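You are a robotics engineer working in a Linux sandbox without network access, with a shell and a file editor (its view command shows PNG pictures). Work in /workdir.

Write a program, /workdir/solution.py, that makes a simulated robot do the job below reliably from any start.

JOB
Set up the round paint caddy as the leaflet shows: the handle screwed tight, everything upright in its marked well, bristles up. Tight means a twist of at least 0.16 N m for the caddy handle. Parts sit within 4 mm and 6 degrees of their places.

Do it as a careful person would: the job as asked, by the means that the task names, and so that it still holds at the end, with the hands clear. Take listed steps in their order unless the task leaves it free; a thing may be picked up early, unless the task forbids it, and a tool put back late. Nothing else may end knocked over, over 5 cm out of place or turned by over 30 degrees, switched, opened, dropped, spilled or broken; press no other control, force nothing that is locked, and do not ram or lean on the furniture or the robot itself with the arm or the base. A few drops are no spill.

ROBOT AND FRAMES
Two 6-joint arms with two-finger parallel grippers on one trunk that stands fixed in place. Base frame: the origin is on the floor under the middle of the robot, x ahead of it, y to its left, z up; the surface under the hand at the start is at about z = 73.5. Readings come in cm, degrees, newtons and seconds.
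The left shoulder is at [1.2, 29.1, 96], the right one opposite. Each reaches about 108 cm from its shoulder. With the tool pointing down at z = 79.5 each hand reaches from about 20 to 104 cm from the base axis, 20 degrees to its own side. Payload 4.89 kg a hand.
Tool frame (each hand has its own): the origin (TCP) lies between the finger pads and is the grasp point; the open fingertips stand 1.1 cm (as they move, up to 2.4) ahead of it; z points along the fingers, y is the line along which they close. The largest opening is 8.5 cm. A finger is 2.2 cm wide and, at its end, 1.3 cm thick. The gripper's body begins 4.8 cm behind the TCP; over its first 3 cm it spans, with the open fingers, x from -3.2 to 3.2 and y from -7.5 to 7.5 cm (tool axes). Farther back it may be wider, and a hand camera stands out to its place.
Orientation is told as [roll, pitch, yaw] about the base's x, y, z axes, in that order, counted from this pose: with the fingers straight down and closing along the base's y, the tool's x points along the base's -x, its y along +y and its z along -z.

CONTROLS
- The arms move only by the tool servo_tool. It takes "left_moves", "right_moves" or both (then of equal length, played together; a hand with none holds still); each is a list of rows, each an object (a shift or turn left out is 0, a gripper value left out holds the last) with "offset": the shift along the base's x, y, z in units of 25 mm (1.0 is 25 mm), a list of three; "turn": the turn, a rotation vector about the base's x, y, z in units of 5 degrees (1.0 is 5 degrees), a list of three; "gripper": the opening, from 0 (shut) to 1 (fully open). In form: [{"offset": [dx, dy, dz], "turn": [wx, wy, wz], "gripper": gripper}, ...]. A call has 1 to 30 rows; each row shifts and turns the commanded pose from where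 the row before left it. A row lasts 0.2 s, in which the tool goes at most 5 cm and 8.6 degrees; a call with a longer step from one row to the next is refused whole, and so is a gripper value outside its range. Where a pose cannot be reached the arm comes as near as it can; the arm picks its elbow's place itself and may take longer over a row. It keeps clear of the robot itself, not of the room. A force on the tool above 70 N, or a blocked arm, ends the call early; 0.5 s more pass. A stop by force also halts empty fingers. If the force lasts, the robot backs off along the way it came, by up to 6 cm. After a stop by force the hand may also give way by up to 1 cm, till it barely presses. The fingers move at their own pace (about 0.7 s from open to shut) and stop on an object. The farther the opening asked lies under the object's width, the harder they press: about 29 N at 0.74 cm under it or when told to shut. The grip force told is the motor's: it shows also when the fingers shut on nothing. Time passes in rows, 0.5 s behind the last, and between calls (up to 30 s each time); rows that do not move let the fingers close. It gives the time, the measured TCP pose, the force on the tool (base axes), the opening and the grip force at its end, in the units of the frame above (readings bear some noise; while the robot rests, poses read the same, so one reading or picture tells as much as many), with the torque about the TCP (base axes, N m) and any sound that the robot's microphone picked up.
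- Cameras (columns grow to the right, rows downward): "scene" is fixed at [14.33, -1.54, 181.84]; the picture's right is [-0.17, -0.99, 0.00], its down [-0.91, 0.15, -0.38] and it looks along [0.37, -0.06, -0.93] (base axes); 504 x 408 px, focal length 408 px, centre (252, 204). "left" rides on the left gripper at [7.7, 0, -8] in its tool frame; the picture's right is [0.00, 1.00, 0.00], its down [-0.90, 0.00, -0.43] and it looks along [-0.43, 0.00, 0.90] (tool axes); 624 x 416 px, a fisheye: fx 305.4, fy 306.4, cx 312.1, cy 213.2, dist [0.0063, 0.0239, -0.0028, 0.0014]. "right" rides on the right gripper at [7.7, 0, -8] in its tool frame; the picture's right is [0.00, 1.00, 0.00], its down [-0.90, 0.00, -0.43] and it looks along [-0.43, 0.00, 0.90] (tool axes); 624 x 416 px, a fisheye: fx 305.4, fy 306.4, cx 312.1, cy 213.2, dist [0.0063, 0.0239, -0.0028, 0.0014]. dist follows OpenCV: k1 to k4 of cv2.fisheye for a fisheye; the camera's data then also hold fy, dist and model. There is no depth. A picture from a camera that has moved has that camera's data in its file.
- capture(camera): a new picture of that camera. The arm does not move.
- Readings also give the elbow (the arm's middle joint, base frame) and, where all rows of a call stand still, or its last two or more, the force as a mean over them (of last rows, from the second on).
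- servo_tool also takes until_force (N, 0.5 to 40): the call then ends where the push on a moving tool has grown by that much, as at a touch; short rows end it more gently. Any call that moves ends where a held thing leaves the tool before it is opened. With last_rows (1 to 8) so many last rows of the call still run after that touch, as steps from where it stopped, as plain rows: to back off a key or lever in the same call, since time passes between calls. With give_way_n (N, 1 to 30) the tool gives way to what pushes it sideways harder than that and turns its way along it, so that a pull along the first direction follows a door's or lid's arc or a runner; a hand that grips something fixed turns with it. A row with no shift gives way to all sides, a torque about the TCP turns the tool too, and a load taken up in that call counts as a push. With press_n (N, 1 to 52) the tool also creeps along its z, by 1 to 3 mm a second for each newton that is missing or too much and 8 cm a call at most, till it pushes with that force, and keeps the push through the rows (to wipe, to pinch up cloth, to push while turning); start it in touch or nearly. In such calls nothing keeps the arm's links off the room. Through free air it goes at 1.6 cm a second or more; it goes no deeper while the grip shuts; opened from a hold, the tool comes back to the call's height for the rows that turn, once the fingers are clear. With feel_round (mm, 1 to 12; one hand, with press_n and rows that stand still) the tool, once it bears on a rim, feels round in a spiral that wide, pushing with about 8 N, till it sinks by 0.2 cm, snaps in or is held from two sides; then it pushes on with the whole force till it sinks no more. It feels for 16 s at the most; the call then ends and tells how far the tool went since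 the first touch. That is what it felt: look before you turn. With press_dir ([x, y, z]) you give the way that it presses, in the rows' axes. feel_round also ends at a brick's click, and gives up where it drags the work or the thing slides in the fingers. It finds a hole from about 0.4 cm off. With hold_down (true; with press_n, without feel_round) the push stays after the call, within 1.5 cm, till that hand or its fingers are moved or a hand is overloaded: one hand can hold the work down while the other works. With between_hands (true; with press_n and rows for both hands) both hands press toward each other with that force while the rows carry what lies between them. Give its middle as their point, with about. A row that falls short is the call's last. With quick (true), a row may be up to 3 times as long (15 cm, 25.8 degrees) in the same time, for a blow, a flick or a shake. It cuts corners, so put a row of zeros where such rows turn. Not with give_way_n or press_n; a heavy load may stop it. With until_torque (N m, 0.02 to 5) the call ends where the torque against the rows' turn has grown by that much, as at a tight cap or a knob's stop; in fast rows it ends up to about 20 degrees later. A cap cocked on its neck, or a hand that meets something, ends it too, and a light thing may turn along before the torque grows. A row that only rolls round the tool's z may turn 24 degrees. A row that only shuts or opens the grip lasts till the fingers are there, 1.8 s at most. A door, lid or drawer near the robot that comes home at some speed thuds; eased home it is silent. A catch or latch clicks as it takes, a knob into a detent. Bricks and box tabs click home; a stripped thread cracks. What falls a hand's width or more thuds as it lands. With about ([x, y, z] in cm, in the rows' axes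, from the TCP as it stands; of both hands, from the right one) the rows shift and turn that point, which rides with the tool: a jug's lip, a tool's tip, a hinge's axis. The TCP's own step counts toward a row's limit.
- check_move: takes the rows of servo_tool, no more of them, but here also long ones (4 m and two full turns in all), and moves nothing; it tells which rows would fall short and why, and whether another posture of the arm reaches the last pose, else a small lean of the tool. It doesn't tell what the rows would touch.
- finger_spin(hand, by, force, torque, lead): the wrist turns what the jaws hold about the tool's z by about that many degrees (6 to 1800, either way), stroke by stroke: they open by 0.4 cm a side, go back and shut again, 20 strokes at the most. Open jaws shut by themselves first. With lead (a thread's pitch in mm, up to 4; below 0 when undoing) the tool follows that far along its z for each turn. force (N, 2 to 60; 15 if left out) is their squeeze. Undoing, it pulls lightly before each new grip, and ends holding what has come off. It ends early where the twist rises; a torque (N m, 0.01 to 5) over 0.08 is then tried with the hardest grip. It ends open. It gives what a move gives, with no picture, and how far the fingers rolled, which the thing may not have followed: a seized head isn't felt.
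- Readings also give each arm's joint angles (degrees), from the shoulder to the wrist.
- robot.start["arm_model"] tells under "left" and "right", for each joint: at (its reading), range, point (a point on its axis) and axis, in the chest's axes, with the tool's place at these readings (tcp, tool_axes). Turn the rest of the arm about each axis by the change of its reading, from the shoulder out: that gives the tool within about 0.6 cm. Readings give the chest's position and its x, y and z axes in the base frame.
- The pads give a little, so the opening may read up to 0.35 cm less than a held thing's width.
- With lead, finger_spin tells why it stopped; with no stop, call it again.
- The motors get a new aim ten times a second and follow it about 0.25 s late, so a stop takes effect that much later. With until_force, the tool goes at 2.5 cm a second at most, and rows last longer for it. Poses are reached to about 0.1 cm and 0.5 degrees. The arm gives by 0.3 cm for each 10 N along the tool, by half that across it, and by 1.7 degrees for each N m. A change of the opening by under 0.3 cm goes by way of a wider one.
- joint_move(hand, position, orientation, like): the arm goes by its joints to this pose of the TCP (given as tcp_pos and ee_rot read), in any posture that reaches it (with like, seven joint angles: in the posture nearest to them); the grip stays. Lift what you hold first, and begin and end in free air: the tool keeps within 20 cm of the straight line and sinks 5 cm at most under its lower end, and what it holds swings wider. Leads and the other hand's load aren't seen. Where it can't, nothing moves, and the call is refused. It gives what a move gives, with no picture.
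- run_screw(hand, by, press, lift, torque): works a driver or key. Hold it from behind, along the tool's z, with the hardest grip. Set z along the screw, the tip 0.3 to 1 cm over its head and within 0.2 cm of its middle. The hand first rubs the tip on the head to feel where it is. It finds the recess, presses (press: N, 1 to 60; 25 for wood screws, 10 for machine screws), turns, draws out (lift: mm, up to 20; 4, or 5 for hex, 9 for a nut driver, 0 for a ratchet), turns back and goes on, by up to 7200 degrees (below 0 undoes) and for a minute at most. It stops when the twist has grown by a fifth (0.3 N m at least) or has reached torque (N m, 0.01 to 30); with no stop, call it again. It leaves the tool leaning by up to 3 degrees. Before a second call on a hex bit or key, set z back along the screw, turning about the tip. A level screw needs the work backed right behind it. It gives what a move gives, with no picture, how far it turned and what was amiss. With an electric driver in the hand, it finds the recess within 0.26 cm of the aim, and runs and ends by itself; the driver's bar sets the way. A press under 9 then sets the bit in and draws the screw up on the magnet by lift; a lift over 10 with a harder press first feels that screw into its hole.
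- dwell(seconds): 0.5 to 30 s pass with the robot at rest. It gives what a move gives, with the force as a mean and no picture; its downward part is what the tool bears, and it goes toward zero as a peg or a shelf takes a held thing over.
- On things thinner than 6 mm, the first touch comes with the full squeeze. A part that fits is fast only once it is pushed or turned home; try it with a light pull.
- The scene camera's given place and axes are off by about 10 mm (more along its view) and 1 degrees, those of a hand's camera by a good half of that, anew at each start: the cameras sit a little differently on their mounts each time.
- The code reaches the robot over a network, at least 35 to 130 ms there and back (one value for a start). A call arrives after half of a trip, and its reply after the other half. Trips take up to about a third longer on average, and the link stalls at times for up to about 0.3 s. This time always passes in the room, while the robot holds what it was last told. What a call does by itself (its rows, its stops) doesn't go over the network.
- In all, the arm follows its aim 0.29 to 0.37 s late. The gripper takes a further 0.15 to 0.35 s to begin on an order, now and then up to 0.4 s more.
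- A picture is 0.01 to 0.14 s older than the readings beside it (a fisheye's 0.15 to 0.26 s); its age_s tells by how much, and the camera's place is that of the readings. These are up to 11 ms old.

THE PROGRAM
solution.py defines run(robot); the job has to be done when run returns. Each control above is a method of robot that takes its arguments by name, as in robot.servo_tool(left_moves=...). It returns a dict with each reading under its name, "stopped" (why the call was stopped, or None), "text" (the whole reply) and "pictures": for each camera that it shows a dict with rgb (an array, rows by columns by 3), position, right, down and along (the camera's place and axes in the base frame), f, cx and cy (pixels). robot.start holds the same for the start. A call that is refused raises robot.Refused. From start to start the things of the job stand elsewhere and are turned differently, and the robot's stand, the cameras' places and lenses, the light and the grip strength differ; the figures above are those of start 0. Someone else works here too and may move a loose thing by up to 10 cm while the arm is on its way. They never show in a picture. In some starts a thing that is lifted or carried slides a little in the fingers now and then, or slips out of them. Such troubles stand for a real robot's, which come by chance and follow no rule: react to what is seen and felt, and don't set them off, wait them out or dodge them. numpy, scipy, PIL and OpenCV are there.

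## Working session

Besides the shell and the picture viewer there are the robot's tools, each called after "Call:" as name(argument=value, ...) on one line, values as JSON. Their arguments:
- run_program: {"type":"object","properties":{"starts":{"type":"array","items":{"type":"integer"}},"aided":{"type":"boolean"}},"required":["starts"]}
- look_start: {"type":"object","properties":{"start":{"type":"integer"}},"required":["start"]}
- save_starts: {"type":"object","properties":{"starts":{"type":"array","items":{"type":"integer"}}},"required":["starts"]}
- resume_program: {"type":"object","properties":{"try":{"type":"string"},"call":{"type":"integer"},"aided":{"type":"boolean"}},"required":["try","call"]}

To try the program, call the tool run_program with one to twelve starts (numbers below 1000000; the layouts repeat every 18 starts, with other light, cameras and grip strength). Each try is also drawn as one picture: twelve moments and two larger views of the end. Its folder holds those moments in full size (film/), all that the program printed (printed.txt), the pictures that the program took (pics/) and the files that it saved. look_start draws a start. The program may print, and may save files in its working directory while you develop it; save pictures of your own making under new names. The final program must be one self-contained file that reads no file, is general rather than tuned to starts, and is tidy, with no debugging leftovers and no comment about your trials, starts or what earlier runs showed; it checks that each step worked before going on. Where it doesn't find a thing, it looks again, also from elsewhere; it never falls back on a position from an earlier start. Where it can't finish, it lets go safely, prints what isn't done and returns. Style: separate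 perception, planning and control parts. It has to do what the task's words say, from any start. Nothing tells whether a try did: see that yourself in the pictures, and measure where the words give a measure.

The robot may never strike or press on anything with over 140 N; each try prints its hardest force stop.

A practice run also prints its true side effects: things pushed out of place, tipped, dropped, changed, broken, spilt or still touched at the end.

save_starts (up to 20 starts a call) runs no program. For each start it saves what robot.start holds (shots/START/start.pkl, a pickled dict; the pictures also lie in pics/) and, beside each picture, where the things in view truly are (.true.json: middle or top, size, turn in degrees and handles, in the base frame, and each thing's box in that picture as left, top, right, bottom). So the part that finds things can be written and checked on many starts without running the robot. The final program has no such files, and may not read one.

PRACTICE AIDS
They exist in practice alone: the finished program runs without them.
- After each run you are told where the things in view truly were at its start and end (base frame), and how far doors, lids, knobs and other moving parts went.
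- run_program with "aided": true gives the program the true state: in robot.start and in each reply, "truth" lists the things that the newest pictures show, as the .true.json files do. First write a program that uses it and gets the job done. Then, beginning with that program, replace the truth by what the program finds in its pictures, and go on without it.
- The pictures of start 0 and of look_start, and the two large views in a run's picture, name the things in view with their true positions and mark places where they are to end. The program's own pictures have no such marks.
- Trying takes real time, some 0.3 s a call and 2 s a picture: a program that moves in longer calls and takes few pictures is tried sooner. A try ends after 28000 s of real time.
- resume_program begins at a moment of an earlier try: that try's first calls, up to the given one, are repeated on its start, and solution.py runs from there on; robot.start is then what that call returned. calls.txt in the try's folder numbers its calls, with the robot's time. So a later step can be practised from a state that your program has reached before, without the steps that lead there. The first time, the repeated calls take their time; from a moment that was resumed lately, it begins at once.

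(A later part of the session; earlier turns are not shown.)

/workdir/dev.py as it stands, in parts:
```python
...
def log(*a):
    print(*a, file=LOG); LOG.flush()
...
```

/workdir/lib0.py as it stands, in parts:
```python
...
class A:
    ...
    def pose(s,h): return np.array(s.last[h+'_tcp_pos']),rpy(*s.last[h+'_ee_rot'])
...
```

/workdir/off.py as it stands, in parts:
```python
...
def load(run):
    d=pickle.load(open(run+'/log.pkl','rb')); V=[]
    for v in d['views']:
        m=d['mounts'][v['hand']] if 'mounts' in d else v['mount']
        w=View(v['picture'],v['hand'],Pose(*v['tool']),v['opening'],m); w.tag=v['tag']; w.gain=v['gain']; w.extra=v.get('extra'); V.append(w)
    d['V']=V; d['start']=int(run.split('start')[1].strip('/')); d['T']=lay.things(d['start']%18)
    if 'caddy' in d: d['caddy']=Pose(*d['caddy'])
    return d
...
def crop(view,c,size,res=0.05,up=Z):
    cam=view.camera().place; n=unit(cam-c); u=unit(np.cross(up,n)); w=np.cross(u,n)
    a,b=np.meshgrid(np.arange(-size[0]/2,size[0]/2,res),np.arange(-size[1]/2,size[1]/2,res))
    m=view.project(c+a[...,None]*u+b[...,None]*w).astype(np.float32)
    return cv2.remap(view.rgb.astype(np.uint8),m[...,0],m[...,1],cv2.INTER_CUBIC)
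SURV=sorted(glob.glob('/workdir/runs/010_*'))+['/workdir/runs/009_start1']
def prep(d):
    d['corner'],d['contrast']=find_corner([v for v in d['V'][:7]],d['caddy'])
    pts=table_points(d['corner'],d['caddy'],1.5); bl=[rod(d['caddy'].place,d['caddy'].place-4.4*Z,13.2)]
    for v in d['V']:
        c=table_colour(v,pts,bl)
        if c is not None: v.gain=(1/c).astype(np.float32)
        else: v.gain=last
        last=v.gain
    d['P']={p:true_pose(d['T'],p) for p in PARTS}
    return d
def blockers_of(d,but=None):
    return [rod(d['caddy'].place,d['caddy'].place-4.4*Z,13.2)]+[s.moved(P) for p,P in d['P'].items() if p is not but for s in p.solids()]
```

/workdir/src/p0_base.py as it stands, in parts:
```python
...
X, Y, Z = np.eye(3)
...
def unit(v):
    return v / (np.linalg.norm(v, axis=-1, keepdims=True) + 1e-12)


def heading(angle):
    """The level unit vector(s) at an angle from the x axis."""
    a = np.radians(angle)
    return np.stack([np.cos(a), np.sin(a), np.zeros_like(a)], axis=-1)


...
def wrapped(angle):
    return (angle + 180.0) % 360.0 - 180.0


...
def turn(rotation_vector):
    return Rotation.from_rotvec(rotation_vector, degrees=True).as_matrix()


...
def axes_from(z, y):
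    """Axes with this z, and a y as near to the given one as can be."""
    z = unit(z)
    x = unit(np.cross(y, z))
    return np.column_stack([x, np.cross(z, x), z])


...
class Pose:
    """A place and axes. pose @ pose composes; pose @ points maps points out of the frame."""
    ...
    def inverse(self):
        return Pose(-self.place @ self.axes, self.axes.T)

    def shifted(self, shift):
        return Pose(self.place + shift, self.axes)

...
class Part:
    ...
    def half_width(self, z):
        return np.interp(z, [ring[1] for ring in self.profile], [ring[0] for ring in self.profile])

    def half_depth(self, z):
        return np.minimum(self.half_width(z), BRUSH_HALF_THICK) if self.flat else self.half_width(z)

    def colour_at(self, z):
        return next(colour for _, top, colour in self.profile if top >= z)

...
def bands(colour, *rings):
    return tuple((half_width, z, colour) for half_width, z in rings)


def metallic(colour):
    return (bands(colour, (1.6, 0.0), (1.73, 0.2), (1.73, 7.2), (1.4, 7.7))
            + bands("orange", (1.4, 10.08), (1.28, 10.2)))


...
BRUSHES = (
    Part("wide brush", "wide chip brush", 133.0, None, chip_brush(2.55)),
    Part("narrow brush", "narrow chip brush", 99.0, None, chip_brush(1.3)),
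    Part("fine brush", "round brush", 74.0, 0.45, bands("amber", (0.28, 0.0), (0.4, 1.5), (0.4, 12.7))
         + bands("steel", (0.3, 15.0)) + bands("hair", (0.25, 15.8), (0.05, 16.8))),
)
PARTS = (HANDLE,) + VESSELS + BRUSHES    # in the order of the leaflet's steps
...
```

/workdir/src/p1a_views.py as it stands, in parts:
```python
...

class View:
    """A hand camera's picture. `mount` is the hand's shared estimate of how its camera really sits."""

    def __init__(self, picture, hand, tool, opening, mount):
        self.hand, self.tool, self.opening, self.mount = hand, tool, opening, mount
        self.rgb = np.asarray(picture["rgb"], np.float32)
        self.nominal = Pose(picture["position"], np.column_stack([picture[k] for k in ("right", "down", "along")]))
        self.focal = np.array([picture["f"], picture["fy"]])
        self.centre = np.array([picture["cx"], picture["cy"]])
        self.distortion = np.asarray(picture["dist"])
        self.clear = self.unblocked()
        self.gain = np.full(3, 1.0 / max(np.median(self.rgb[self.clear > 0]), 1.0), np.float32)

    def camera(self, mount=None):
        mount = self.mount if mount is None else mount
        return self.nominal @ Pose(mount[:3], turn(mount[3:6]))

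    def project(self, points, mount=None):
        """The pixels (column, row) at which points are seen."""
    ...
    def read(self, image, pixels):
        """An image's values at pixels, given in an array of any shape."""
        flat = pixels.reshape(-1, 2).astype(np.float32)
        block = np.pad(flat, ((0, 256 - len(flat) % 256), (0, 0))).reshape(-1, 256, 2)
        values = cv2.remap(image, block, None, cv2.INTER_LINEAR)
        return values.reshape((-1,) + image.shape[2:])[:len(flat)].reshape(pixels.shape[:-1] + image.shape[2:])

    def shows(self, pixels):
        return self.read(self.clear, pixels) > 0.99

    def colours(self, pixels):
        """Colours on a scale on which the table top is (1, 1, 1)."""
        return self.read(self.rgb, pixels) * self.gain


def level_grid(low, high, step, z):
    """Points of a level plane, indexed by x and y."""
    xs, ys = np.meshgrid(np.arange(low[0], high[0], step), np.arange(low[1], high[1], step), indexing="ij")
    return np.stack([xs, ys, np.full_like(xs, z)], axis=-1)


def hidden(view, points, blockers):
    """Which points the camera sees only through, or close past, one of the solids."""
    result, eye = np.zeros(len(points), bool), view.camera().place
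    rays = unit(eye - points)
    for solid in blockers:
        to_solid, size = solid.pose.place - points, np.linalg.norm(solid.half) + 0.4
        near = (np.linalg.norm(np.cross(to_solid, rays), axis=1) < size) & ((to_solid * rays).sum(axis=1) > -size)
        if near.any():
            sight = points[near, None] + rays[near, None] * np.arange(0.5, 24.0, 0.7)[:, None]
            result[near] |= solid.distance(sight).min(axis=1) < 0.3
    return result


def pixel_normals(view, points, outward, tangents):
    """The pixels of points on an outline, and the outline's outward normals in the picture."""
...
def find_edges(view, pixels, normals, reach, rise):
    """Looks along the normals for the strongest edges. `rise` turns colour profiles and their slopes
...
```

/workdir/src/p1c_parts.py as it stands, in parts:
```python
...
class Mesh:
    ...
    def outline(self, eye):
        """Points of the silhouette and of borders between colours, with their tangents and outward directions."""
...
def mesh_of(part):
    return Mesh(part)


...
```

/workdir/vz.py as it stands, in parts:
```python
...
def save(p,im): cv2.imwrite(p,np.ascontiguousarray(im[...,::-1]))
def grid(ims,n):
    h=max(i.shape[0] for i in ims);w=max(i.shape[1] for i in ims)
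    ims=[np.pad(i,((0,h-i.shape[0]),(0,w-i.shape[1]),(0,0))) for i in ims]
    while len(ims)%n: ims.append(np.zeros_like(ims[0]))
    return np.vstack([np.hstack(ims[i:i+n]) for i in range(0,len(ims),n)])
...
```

View /workdir/v/a.png

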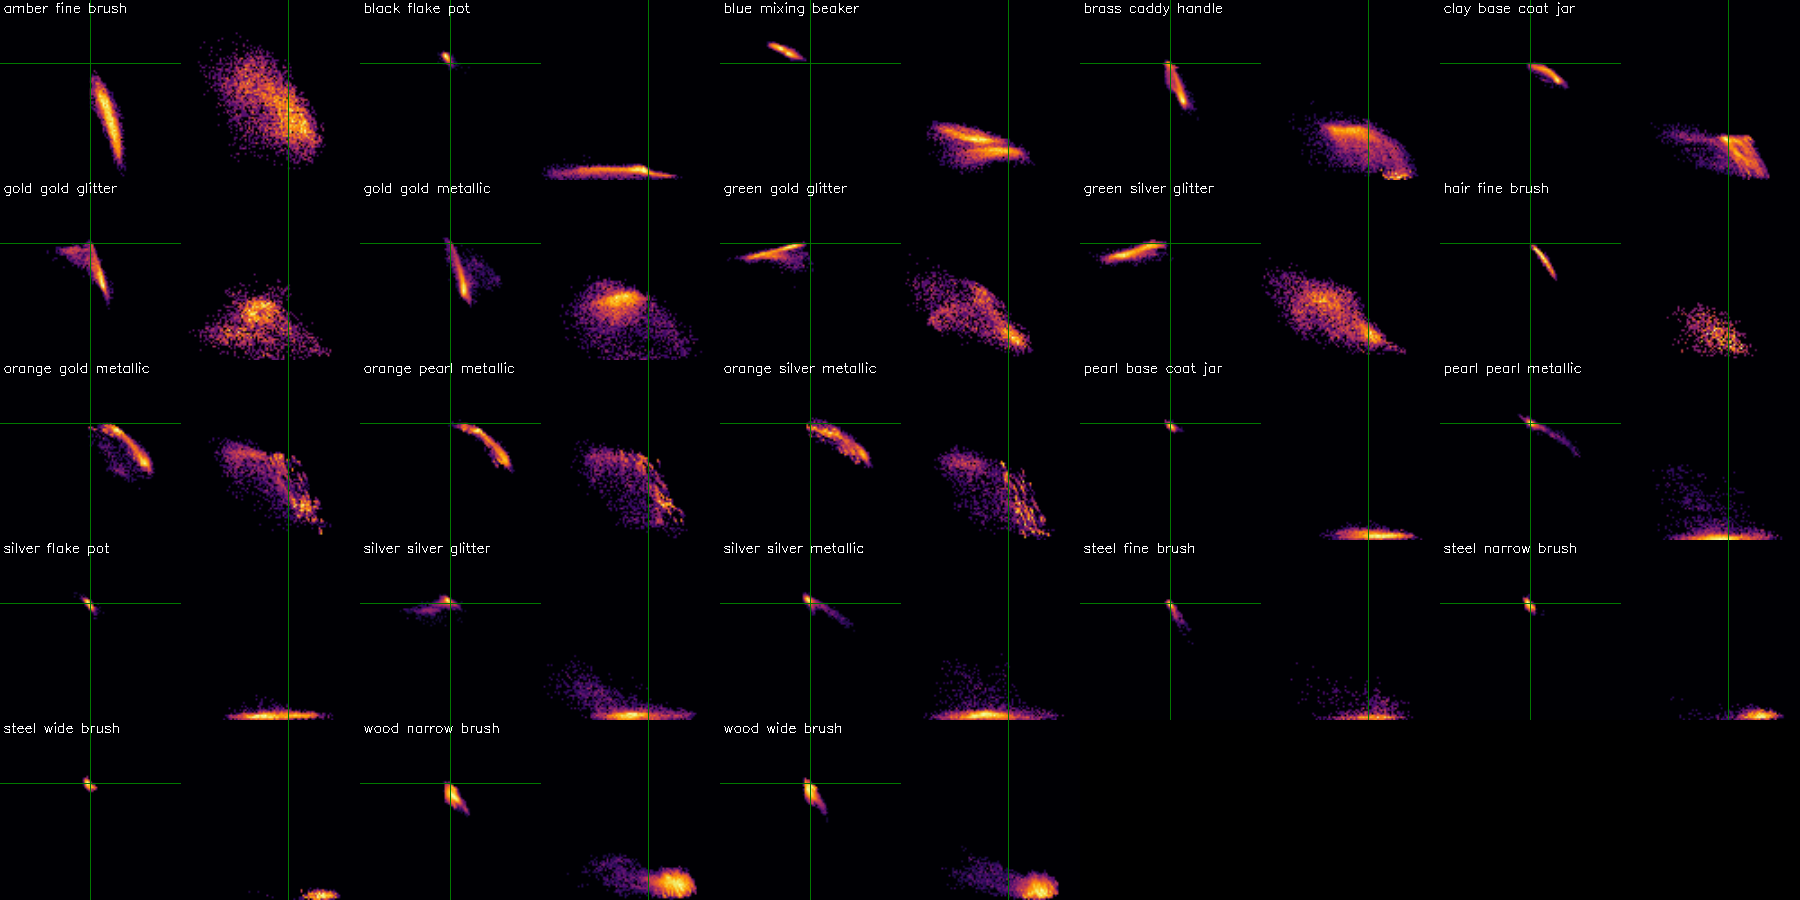

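```bash
cd /workdir && python3 - <<'E'
s=open('src/p1a_views.py').read()
s=s.replace('''        self.gain = np.full(3, 1.0 / max(np.median(self.rgb[self.clear > 0]), 1.0), np.float32)
''','''        self.balance(np.full(3, np.median(self.rgb[self.clear > 0])))

    def balance(self, table_colour):
        self.gain, self.maps = 1.0 / np.maximum(table_colour, 1.0).astype(np.float32), {}
''')
s=s.replace('''        return self.read(self.rgb, pixels) * self.gain

''','''        return self.read(self.rgb, pixels) * self.gain

    def logarithm(self, blur):
        return np.log(cv2.GaussianBlur(self.rgb, (0, 0), blur) * self.gain + 0.05)

    def likeness(self, colour, pixels):
        """How well pixels match a named colour, from 0 to 1."""
        if colour not in self.maps:
            self.maps[colour] = colour_match(colour, self.logarithm(0.6)).astype(np.float32)
        return self.read(self.maps[colour], pixels)

    def edginess(self, pixels, normals, blur):
        """How clear an edge with these normals lies at the pixels, from 0 to 1."""
        if blur not in self.maps:
            dx, dy = (cv2.Sobel(self.logarithm(blur), cv2.CV_32F, *order, scale=blur / 8) for order in ((1, 0), (0, 1)))
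            self.maps[blur] = np.dstack([(dx * dx - dy * dy).sum(axis=-1), (2 * dx * dy).sum(axis=-1)])
            self.maps[blur] *= self.clear[..., None]
        doubled = np.stack([normals[..., 0] ** 2 - normals[..., 1] ** 2, 2 * normals[..., 0] * normals[..., 1]], -1)
        strength = np.sqrt(np.maximum((self.read(self.maps[blur], pixels) * doubled).sum(axis=-1), 0.0))
        return strength / (strength + 0.06)

''')
s=s.replace('''class View:''','''COLOURS = {                         # hue, its spread, least saturation, least brightness
    "orange": (-22.0, 24.0, 0.17, -2.0),
    "clay": (-25.0, 24.0, 0.10, -2.0),
    "green": (188.0, 22.0, 0.10, -2.0),
    "blue": (150.0, 16.0, 0.15, -2.0),
    "brass": (-74.0, 18.0, 0.14, -1.0),
    "gold": (-76.0, 16.0, 0.22, -2.0),
    "amber": (-70.0, 14.0, 0.30, -1.0),
    "wood": (-76.0, 26.0, 0.07, -0.2),
}


def ramp(value, low, high):
    return np.clip((value - low) / (high - low), 0.0, 1.0)


def colour_match(colour, logarithms):
    """How well colours (logarithms, 0 for the table top) match a named one, from 0 to 1."""
    red, blue = logarithms[..., 0] - logarithms[..., 1], logarithms[..., 2] - logarithms[..., 1]
    saturation, brightness = np.hypot(red, blue), logarithms.mean(axis=-1)
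    if colour not in COLOURS:
        dark = ramp(brightness, -0.2, -0.55)
        return ramp(saturation, 0.25, 0.15) * (dark if colour == "black" else 1.0 - 0.5 * dark)
    hue, spread, least_saturation, least_brightness = COLOURS[colour]
    off_hue = np.abs(wrapped(np.degrees(np.arctan2(blue, red)) - hue))
    return (ramp(off_hue, spread + 8.0, spread - 4.0) * ramp(saturation, 0.6 * least_saturation, 1.3 * least_saturation)
            * ramp(brightness, least_brightness - 0.2, least_brightness + 0.1))


class View:''')
open('src/p1a_views.py','w').write(s)
s=open('off.py').read()
s=s.replace("if c is not None: v.gain=(1/c).astype(np.float32)\n        else: v.gain=last\n        last=v.gain","last=c if c is not None else last; v.balance(last)")
open('off.py','w').write(s)
s=open('src/p0_base.py').read()
s=s.replace('''bands("hair", ''','''bands("amber", ''')
open('src/p0_base.py','w').write(s)
E
cat >> src/p1c_parts.py <<'E'


MARKS = {                           # heights on a part at which its colours tell it, the clearest first
    "handle": (9.9, 6.0, 4.0, 2.0, 0.3),
    "beaker": (2.8, 4.8, 0.9),
    "pot": (5.8, 3.4, 1.2),
    "jar": (6.6, 4.3, 1.5),
    "glitter": (9.0, 9.8, 8.4),
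    "metallic": (9.0, 9.8, 8.1),
    "wide chip brush": (9.6, 0.7, 3.8, 6.5, 12.1, 14.0, 16.1),
    "narrow chip brush": (9.6, 0.7, 3.8, 6.5, 12.1, 14.0, 16.1),
    "round brush": (7.0, 1.0, 4.5, 9.5, 11.0, 13.8),
}


def likeness(views, part, feet, axes):
    """How well the pictures' colours agree with a part that has its foot and its axis in each of these places.
    Its colours have to show across its width, and neither beside it nor beyond its ends."""
    total, weight = np.zeros(len(feet)), np.zeros(len(feet))
    marks = MARKS[part.kind]
    for view in views:
        to_eye = unit(view.camera().place - feet - axes * marks[0])
        side = unit(np.cross(axes, Z if part.flat else to_eye))
        front = np.cross(side, axes)
        for z in marks:
            colour, width, middle = part.colour_at(z), part.half_width(z), feet + axes * z
            face = middle + front * part.half_depth(z) * 0.8
            inside = view.project(np.stack([face - 0.6 * width * side, face + 0.6 * width * side]))
            score = view.likeness(colour, inside).mean(axis=0)
            if colour in COLOURS or colour == "black":
                outside = view.project(np.stack([middle - (width + 0.7) * side, middle + (width + 0.7) * side]))
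                score *= 1.0 - 0.8 * view.likeness(colour, outside).mean(axis=0)
            seen = view.shows(inside).all(axis=0) * (2.0 if z == marks[0] else 1.0)
            total, weight = total + seen * score, weight + seen
    return total / np.maximum(weight, len(marks) + 1.0)


def guess_poses(views, part, spots, directions, count):
    """The likeliest poses of a part that has its clearest mark at one of the spots and points in one of the
    directions."""
    mark = MARKS[part.kind][0]
    if len(directions) > 1:
        total, seen = np.zeros(len(spots)), np.zeros(len(spots))
        for view in views:
            pixels = view.project(spots)
            shown = view.shows(pixels)
            total, seen = total + shown * view.likeness(part.colour_at(mark), pixels), seen + shown
        share = total / np.maximum(seen, min(len(views), 2))
        best = np.argsort(-share)[:100000 // len(directions)]
        spots = spots[best[share[best] > 0.25]]
    axes = np.tile(directions, (len(spots), 1))
    feet = np.repeat(spots, len(directions), axis=0) - axes * mark
    scores, poses = likeness(views, part, feet, axes), []
    while len(poses) < count and len(scores) and scores.max() > 0.2:
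        best = np.argmax(scores)
        poses.append(Pose(feet[best], axes_from(axes[best], np.cross(axes[best], Z) + 1e-6 * Y)))
        apart = np.linalg.norm(feet - feet[best], axis=1) + 4.0 * np.linalg.norm(axes - axes[best], axis=1)
        scores[apart < 2.5] = 0.0
    return poses


def shifts(*vectors):
    return [np.r_[vector, 0.0, 0.0, 0.0] for vector in vectors]


def turns(*rotation_vectors):
    return [np.r_[0.0, 0.0, 0.0, vector] for vector in rotation_vectors]


def fit_part(views, part, pose, freedoms, pivot=None, blockers=(), stiffness=0.3):
    """Fits a part's outline to the pictures. Each freedom is a shift and a turn about the pivot, as far as the
    pose may be off. Gives the pose and the share of the outline in sight that fits."""
    freedoms = np.array(freedoms).reshape(-1, 6)
    pivot = pose @ (Z * part.height / 2) if pivot is None else pivot

    def moved(values):
        shift, rotation = np.split(values @ freedoms, 2)
        return Pose(pivot + shift, turn(rotation)) @ pose.shifted(-pivot)

    def outlines(values):
        """For each view: the outline's pixels, its normals and how the pixels move with each freedom."""
        now = moved(values)
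        for view in views:
            local, tangents, outward = mesh_of(part).outline(now.inverse() @ view.camera().place)
            pixels, normals = pixel_normals(view, now @ local, outward @ now.axes.T, tangents @ now.axes.T)
            seen = view.shows(pixels)
            seen[seen] = ~hidden(view, now @ local[seen], blockers)
            slopes = [(view.project(moved(values + 0.01 * step) @ local[seen]) - pixels[seen]) / 0.01
                      for step in np.eye(len(values))]
            if seen.sum() >= 8:
                yield view, pixels[seen], normals[seen], np.reshape(slopes, (len(values), seen.sum(), 2))

    values = np.zeros(len(freedoms))
    trials = np.random.default_rng(0).uniform(-1.0, 1.0, (min(12 ** len(values), 1500), len(values)))
    for span, blur in ((1.0, 3.0), (0.35, 1.8), (0.12, 1.2)):
        tried = np.vstack([0.0 * values, trials * span])
        scores = -stiffness * ((values + tried) ** 2).sum(axis=1)
        for view, pixels, normals, slopes in outlines(values):
            scores += view.edginess(pixels + np.tensordot(tried, slopes, 1), normals, blur).sum(axis=1)
        values = values + tried[np.argmax(scores)]

    share = 0.0
    for reach in (3.0, 2.0):
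        rates, offsets, in_sight = [np.zeros((0, len(values)))], [[]], 0
        for view, pixels, normals, slopes in outlines(values):
            edges, strength = find_edges(view, pixels, normals, reach,
                                         lambda colours, rise: np.linalg.norm(rise / (colours + 0.05), axis=-1))
            used, in_sight = strength > 0.045, in_sight + len(pixels)
            rates.append((slopes * normals).sum(axis=-1).T[used])
            offsets.append(((edges - pixels) * normals).sum(axis=1)[used])
        rates, offsets, step = np.vstack(rates), np.concatenate(offsets), 0.0 * values
        for _ in range(6):
            weighted = rates.T / (1.0 + (offsets - rates @ step) ** 2)
            step = np.linalg.solve(weighted @ rates + stiffness * 10.0 * np.eye(len(values)),
                                   weighted @ offsets - stiffness * 10.0 * values)
        values, share = values + step, (np.abs(offsets - rates @ step) < 1.3).sum() / max(in_sight, 30)
    return moved(values), float(share)


def nearest_views(views, point, count):
    """The views that show a point from nearest."""
    showing = [view for view in views if view.shows(view.project(point))]
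    return sorted(showing, key=lambda view: np.linalg.norm(view.camera().place - point))[:count]
E
cat > t.py <<'E'
exec(open('off.py').read())
import time
for r in SURV[:int(sys.argv[1])]:
    d=prep(load(r)); V=d['V'][:13]; print(d['start'])
    cb=blockers_of(d)[:1]
    for kind in MARKS:
        t=time.time(); ps=[p for p in PARTS if p.kind==kind]; p=ps[0]
        if p.is_brush:
            sp=d['corner']@level_grid((0,-112),(44,0),0.4,1.6).reshape(-1,3); G=guess_poses([v for v in V[7:]if v.tag=='survey'],p,sp,heading(np.arange(0,360,5.)),3)
        else:
            sp=d['corner']@level_grid((0,-112),(44,0),0.5,MARKS[kind][0]).reshape(-1,3); G=guess_poses(V,p,sp,Z[None],len(ps)+2)
        t1=time.time()-t; out=''
        for g in G:
            vs=nearest_views(V,g@(Z*p.height/2),4)
            f,q=fit_part(vs,p,g,shifts(X*.8,Y*.8)+(turns(Z*5) if p.is_brush else []),blockers=cb)
            e=min((np.linalg.norm(f.place-d['P'][k].place)+np.linalg.norm(f.z-d['P'][k].z)*8 for k in ps))
            out+=f" [{e:.2f} q{q:.2f} l{likeness(V,p,f.place[None],f.z[None])[0]:.2f}]"
        print(f' {kind[:8]:8s} {t1:.1f} {time.time()-t:.1f}',out)
E
python3 t.py 4
```

```text
108
 handle   1.3 2.2  [0.07 q0.78 l0.97] [11.62 q0.36 l0.46] [13.27 q0.39 l0.34]
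 beaker   0.8 1.4  [0.25 q0.61 l0.85] [1.24 q0.30 l0.66] [0.93 q0.37 l0.61]
 pot      0.8 1.5  [55.18 q0.50 l0.77] [0.11 q0.76 l0.91] [98.02 q0.29 l0.83]
 jar      1.1 1.3  [0.06 q0.82 l0.89] [76.58 q0.43 l0.65] [85.71 q0.37 l0.58]
 glitter  0.7 1.0  [0.09 q0.76 l1.00] [0.06 q0.77 l0.72] [3.43 q0.20 l0.17] [3.06 q0.23 l0.20]
 metallic 1.0 1.6  [0.11 q0.77 l0.99] [0.03 q0.65 l0.95] [0.03 q0.83 l0.80] [7.21 q0.25 l0.60] [2.86 q0.30 l0.38]
 wide chi 1.9 3.2  [7.58 q0.51 l0.50] [0.11 q0.68 l0.49] [29.74 q0.27 l0.24]
 narrow c 1.6 2.4  [0.25 q0.74 l0.79] [32.74 q0.51 l0.48] [39.71 q0.29 l0.61]
 round br 0.7 1.4  [28.71 q0.52 l0.93] [0.12 q0.59 l0.93] [27.10 q0.37 l0.89]
110
 handle   0.9 1.5  [0.08 q0.74 l0.90] [9.36 q0.27 l0.45] [7.44 q0.34 l0.31]
 beaker   0.8 1.3  [0.16 q0.70 l0.57] [0.99 q0.32 l0.58] [4.42 q0.19 l0.47]
 pot      0.8 1.4  [46.37 q0.38 l0.94] [45.69 q0.44 l0.90] [26.09 q0.48 l0.80]
 jar      0.9 1.0  [86.19 q0.26 l0.68] [84.01 q0.43 l0.69] [87.77 q0.42 l0.96]
 glitter  0.8 1.2  [0.12 q0.76 l0.98] [0.12 q0.85 l0.68] [0.59 q0.34 l0.85] [1.93 q0.30 l0.73]
 metallic 0.8 1.4  [0.16 q0.76 l0.95] [0.14 q0.69 l0.94] [0.02 q0.76 l0.86] [11.82 q0.23 l0.66] [12.85 q0.25 l0.54]
 wide chi 1.2 2.4  [0.09 q0.71 l0.38] [7.72 q0.53 l0.47] [60.99 q0.38 l0.35]
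 narrow c 1.0 1.7  [0.14 q0.78 l0.73] [33.01 q0.49 l0.39] [3.29 q0.37 l0.62]
 round br 0.9 1.7  [0.29 q0.76 l0.99] [28.76 q0.64 l0.92] [56.88 q0.41 l0.77]
112
 handle   1.1 2.1  [0.11 q0.83 l0.95] [57.62 q0.40 l0.32] [1.42 q0.31 l0.58]
 beaker   0.6 0.9  [0.11 q0.66 l0.79] [1.24 q0.33 l0.42] [1.64 q0.27 l0.44]
 pot      0.6 1.0  [36.50 q0.30 l1.00] [48.92 q0.46 l0.89] [48.27 q0.46 l0.84]
 jar      0.7 0.8  [86.55 q0.31 l1.00] [0.05 q0.85 l0.98] [76.83 q0.45 l0.74]
 glitter  0.6 0.9  [0.04 q0.77 l0.97] [0.03 q0.78 l0.60] [2.94 q0.29 l0.31] [0.83 q0.42 l0.44]
 metallic 0.6 1.1  [0.14 q0.53 l0.96] [0.08 q0.81 l0.93] [0.09 q0.82 l0.99] [10.23 q0.23 l0.60] [11.86 q0.52 l0.37]
 wide chi 1.0 2.1  [0.25 q0.69 l0.54] [7.71 q0.55 l0.54] [33.30 q0.31 l0.25]
 narrow c 1.3 2.1  [0.25 q0.67 l0.78] [26.82 q0.30 l0.44] [0.34 q0.55 l0.79]
 round br 0.7 1.6  [0.31 q0.71 l0.94] [28.79 q0.57 l0.92] [2.03 q0.59 l0.77]
114
 handle   0.9 1.7  [0.07 q0.75 l0.94] [38.00 q0.36 l0.32] [33.88 q0.38 l0.43]
 beaker   0.6 1.0  [0.23 q0.73 l0.77] [1.16 q0.31 l0.62] [4.95 q0.21 l0.40]
 pot      0.7 1.2  [27.70 q0.32 l0.78] [11.42 q0.18 l0.80] [28.55 q0.38 l0.78]
 jar      0.7 0.9  [0.19 q0.66 l0.92] [79.13 q0.43 l0.66] [22.94 q0.20 l0.64]
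 glitter  0.6 0.9  [0.08 q0.79 l0.98] [0.05 q0.79 l0.75] [1.17 q0.29 l0.57] [3.39 q0.19 l0.15]
 metallic 0.6 1.0  [0.25 q0.72 l1.00] [0.09 q0.49 l0.98] [0.13 q0.79 l0.90] [3.22 q0.30 l0.68] [2.10 q0.32 l0.67]
 wide chi 0.8 1.9  [7.33 q0.54 l0.66] [29.07 q0.28 l0.51] [30.04 q0.37 l0.40]
 narrow c 1.0 1.8  [0.14 q0.74 l0.82] [5.50 q0.26 l0.49] [32.85 q0.50 l0.49]
 round br 0.8 1.4  [0.23 q0.87 l0.97] [28.69 q0.60 l0.94] [54.31 q0.45 l0.35]
```

```bash
cd /workdir && cat > t2.py <<'E'
exec(open('off.py').read())
D=[prep(load(r)) for r in SURV]
ims=[]
for p in PARTS:
    if p.name in('silver glitter','pearl metallic','silver metallic'): continue
    c=[]
    for d in D:
        P=d['P'][p]; m=P@(Z*p.height/2); vs=nearest_views(d['V'][:13],m,5)
        for v in vs[:1]:
            if v.shows(v.project(P@np.array([[0,0,0],[0,0,p.height],[3,0,5],[-3,0,5],[0,3,5],[0,-3,5]]))).all(): c.append((np.linalg.norm(v.camera().place-m),len(c),v,m,d,vs))
    c.sort()
    for _,_,v,m,d,vs in c[:2]:
        P,q=fit_part(vs,p,d['P'][p],shifts(X*.3,Y*.3)+(turns(Z*2) if p.is_brush else []),blockers=blockers_of(d,p))
        res=0.025; size=(7,p.height+2.5) 
        im=crop(v,m,size,res,P.z).copy(); cam=v.camera().place; n=unit(cam-m); u=unit(np.cross(P.z,n)); w=np.cross(u,n)
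        pts=P@mesh_of(p).outline(P.inverse()@cam)[0]; r=pts-cam; pts=cam+r*(((m-cam)@n)/(r@n))[:,None]-m
        for a,b in zip(pts@u,pts@w): cv2.circle(im,(int(round((a+size[0]/2)/res)),int(round((b+size[1]/2)/res))),1,(255,0,255),-1)
        ims.append(im)
vz.save('v/a.png',np.vstack([vz.grid(ims[:6],6),vz.grid(ims[6:12],6),vz.grid(ims[12:],6)]))
E
python3 t2.py
```

```text
(no output)
```

View /workdir/v/a.png

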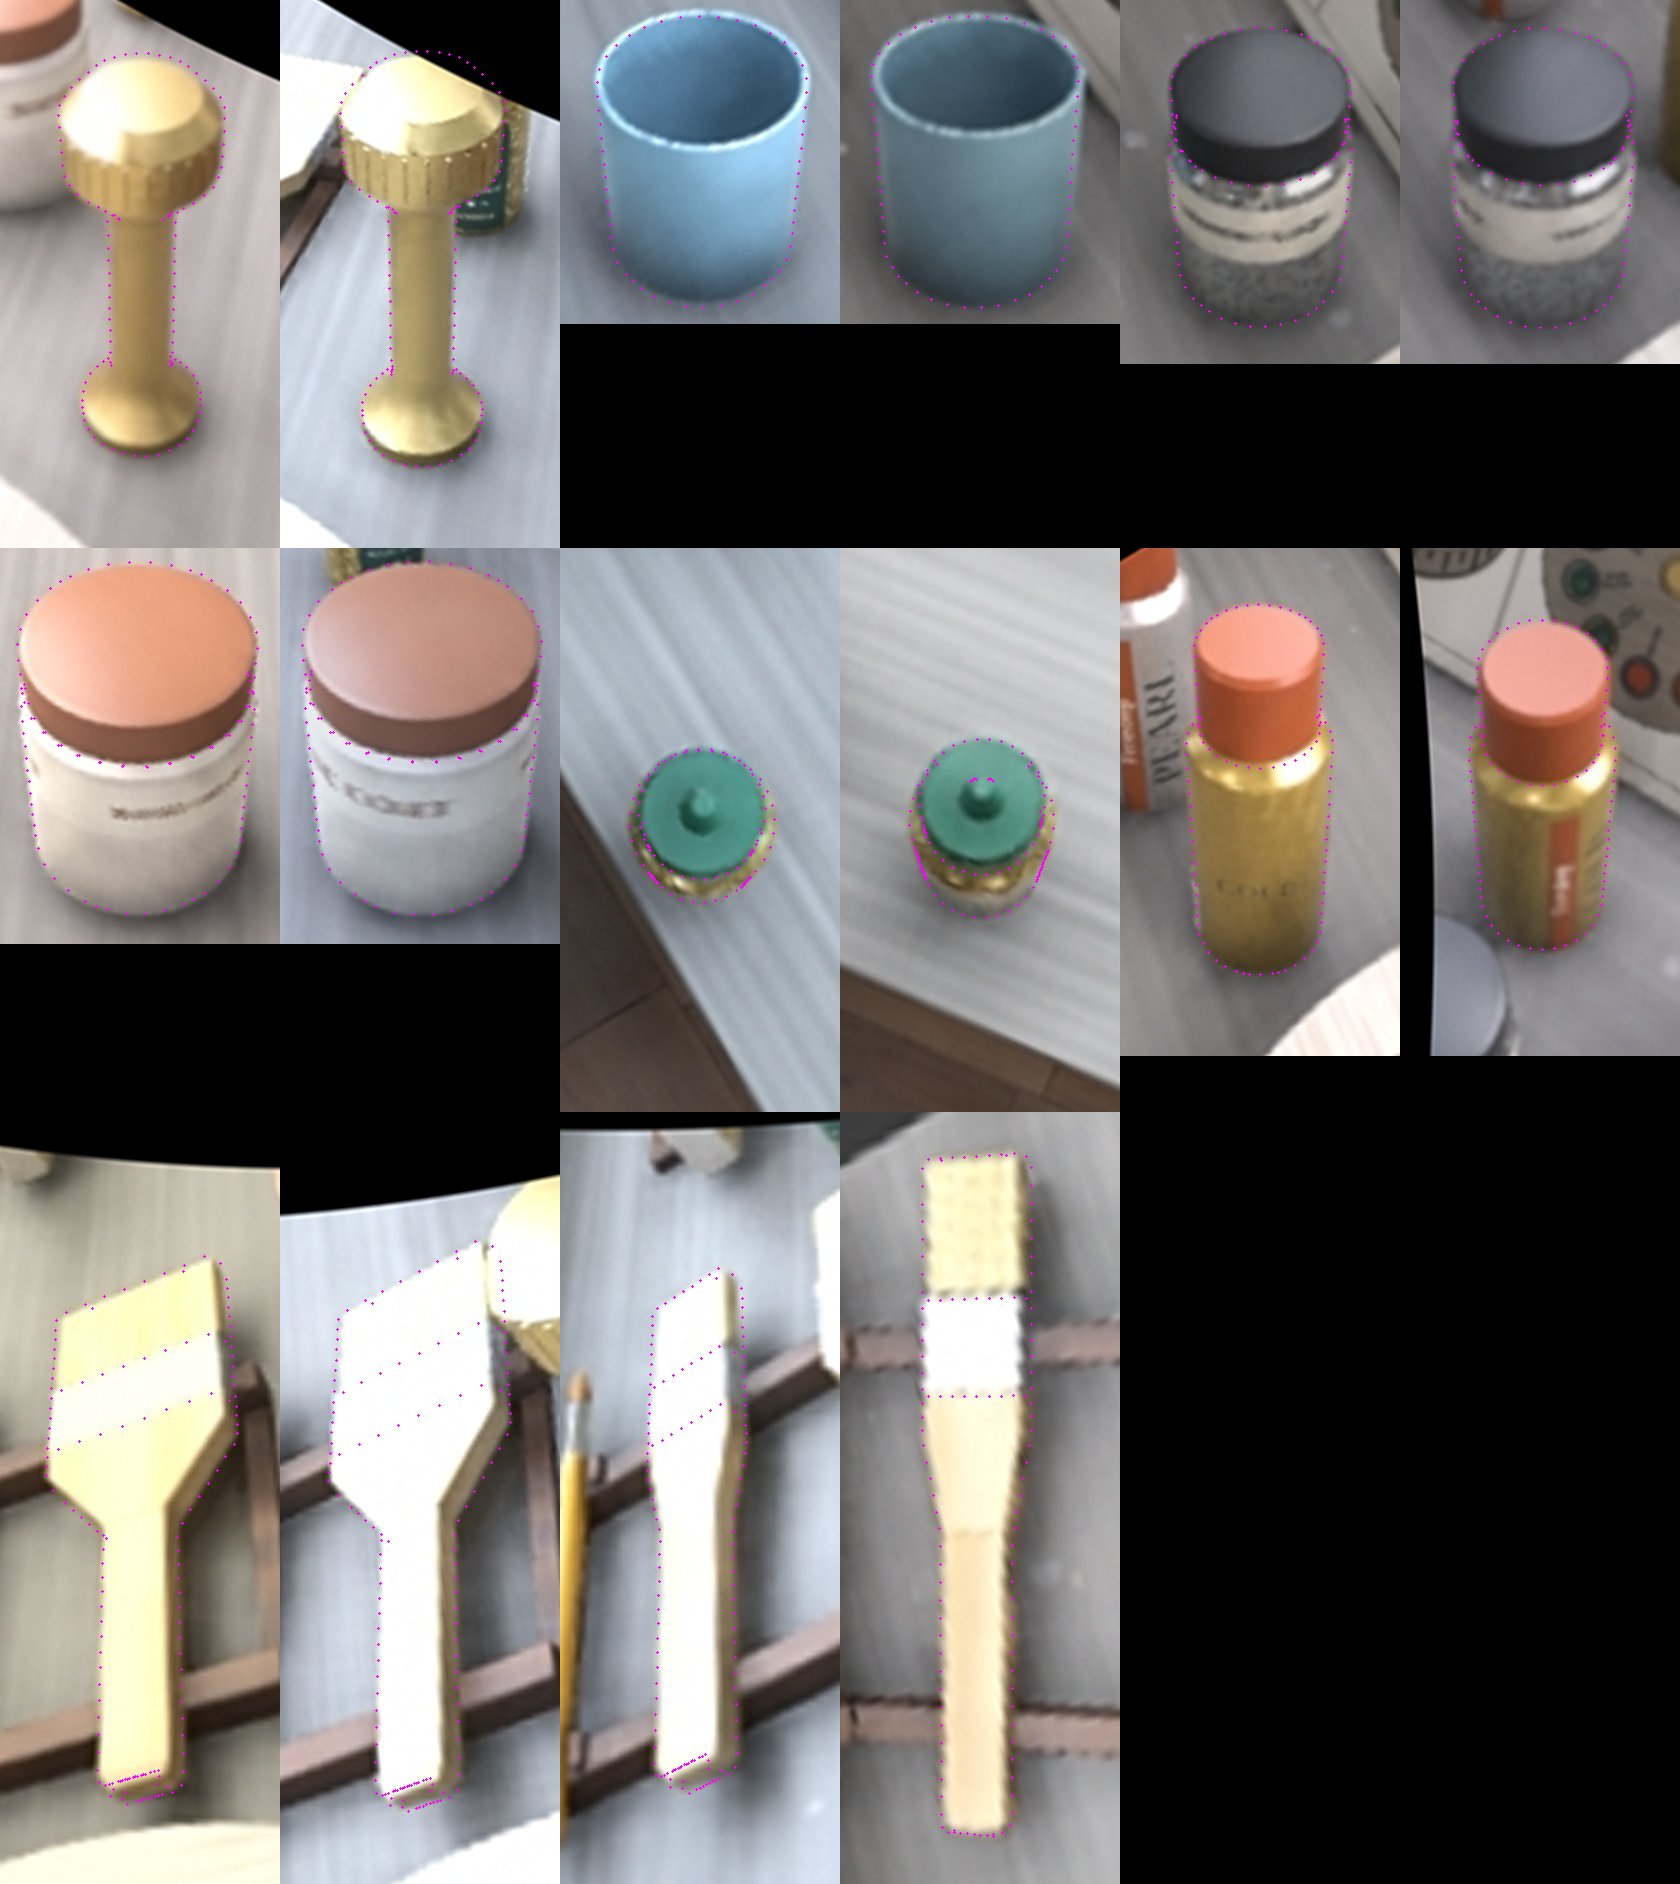

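```bash
cd /workdir && cat > t2.py <<'E'
exec(open('off.py').read())
D=[prep(load(r)) for r in SURV]
R={}
for p in PARTS:
    for d in D:
        P=d['P'][p]; m=P@(Z*p.height/2); vs=nearest_views(d['V'][:13],m,5); bl=blockers_of(d,p)
        P,q=fit_part(vs,p,P,shifts(X*.08,Y*.08)+(turns(Z*.7) if p.is_brush else []),blockers=bl,stiffness=2)
        for v in vs:
            cam=v.camera().place; dist=np.linalg.norm(cam-m)
            if dist>36: continue
            L,T,O=mesh_of(p).outline(P.inverse()@cam); px,n=pixel_normals(v,P@L,O@P.axes.T,T@P.axes.T)
            e,s=find_edges(v,px,n,3,lambda c,r:np.linalg.norm(r/(c+.05),axis=-1)); ok=(s>.05)&~hidden(v,P@L,bl)
            off=((e-px)*n).sum(1)*np.linalg.norm(P@L-cam,axis=1)/305
            for l,t,o in zip(L[ok],T[ok],off[ok]): R.setdefault(p.kind,{}).setdefault(('rim',round(l[2],1)) if abs(t[2])<.01 else ('limb',int(l[2]/1.2)*1.2+.6),[]).append(o)
for k,r in R.items():
    for ty in('limb','rim'): print(k[:8],ty,' '.join(f"{z:.1f}:{np.median(o):+.2f}" for (t,z),o in sorted(r.items()) if t==ty and len(o)>40))
E
python3 t2.py
```

```text
handle limb 0.6:-0.05 1.8:-0.07 3.0:-0.08 4.2:-0.09 5.4:-0.08 6.6:-0.07 7.8:-0.04 9.0:-0.07 10.2:-0.04
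handle rim 0.0:-0.10 0.5:-0.04 1.8:+0.01 9.2:-0.07 10.6:-0.10 11.2:-0.09
beaker limb 0.6:+0.04 1.8:+0.04 3.0:+0.05 4.2:+0.03 5.4:-0.18
beaker rim 0.0:+0.04 0.2:+0.03 5.6:-0.14
pot limb 0.6:-0.13 1.8:-0.07 3.0:+0.06 4.2:-0.02 5.4:-0.06
pot rim 0.0:+0.01 0.3:+0.00 4.7:-0.11 5.2:-0.05 6.5:+0.00 6.6:-0.03
jar limb 0.6:+0.04 1.8:+0.04 3.0:+0.03 4.2:+0.04 5.4:-0.07 6.6:-0.07
jar rim 0.0:+0.03 0.4:+0.03 5.3:-0.09 5.9:+0.06 6.0:-0.11 7.3:-0.04 7.4:-0.06
glitter limb 0.6:-0.05 1.8:-0.06 3.0:-0.06 4.2:-0.06 5.4:-0.06 6.6:-0.05 7.8:-0.05 9.0:-0.02 10.2:-0.05 11.4:-0.05
glitter rim 0.0:-0.16 0.2:-0.04 7.4:-0.06 8.0:-0.00 10.1:+0.00 10.2:+0.04
metallic limb 0.6:-0.04 1.8:-0.06 3.0:-0.06 4.2:-0.06 5.4:-0.05 6.6:-0.05 7.8:-0.06 9.0:-0.05 10.2:-0.02
metallic rim 0.0:-0.05 0.2:-0.03 7.2:-0.05 7.7:-0.10 10.1:-0.02 10.2:+0.01
wide chi limb 0.6:-0.03 1.8:-0.00 3.0:-0.01 5.4:-0.02 6.6:+0.01 7.8:-0.02 9.0:-0.06 10.2:-0.00
wide chi rim 0.0:-0.05
narrow c limb 1.8:-0.02 3.0:-0.02 5.4:-0.02 6.6:-0.02 9.0:-0.03 10.2:+0.02
narrow c rim 0.0:-0.07
round br limb 
round br rim 
```

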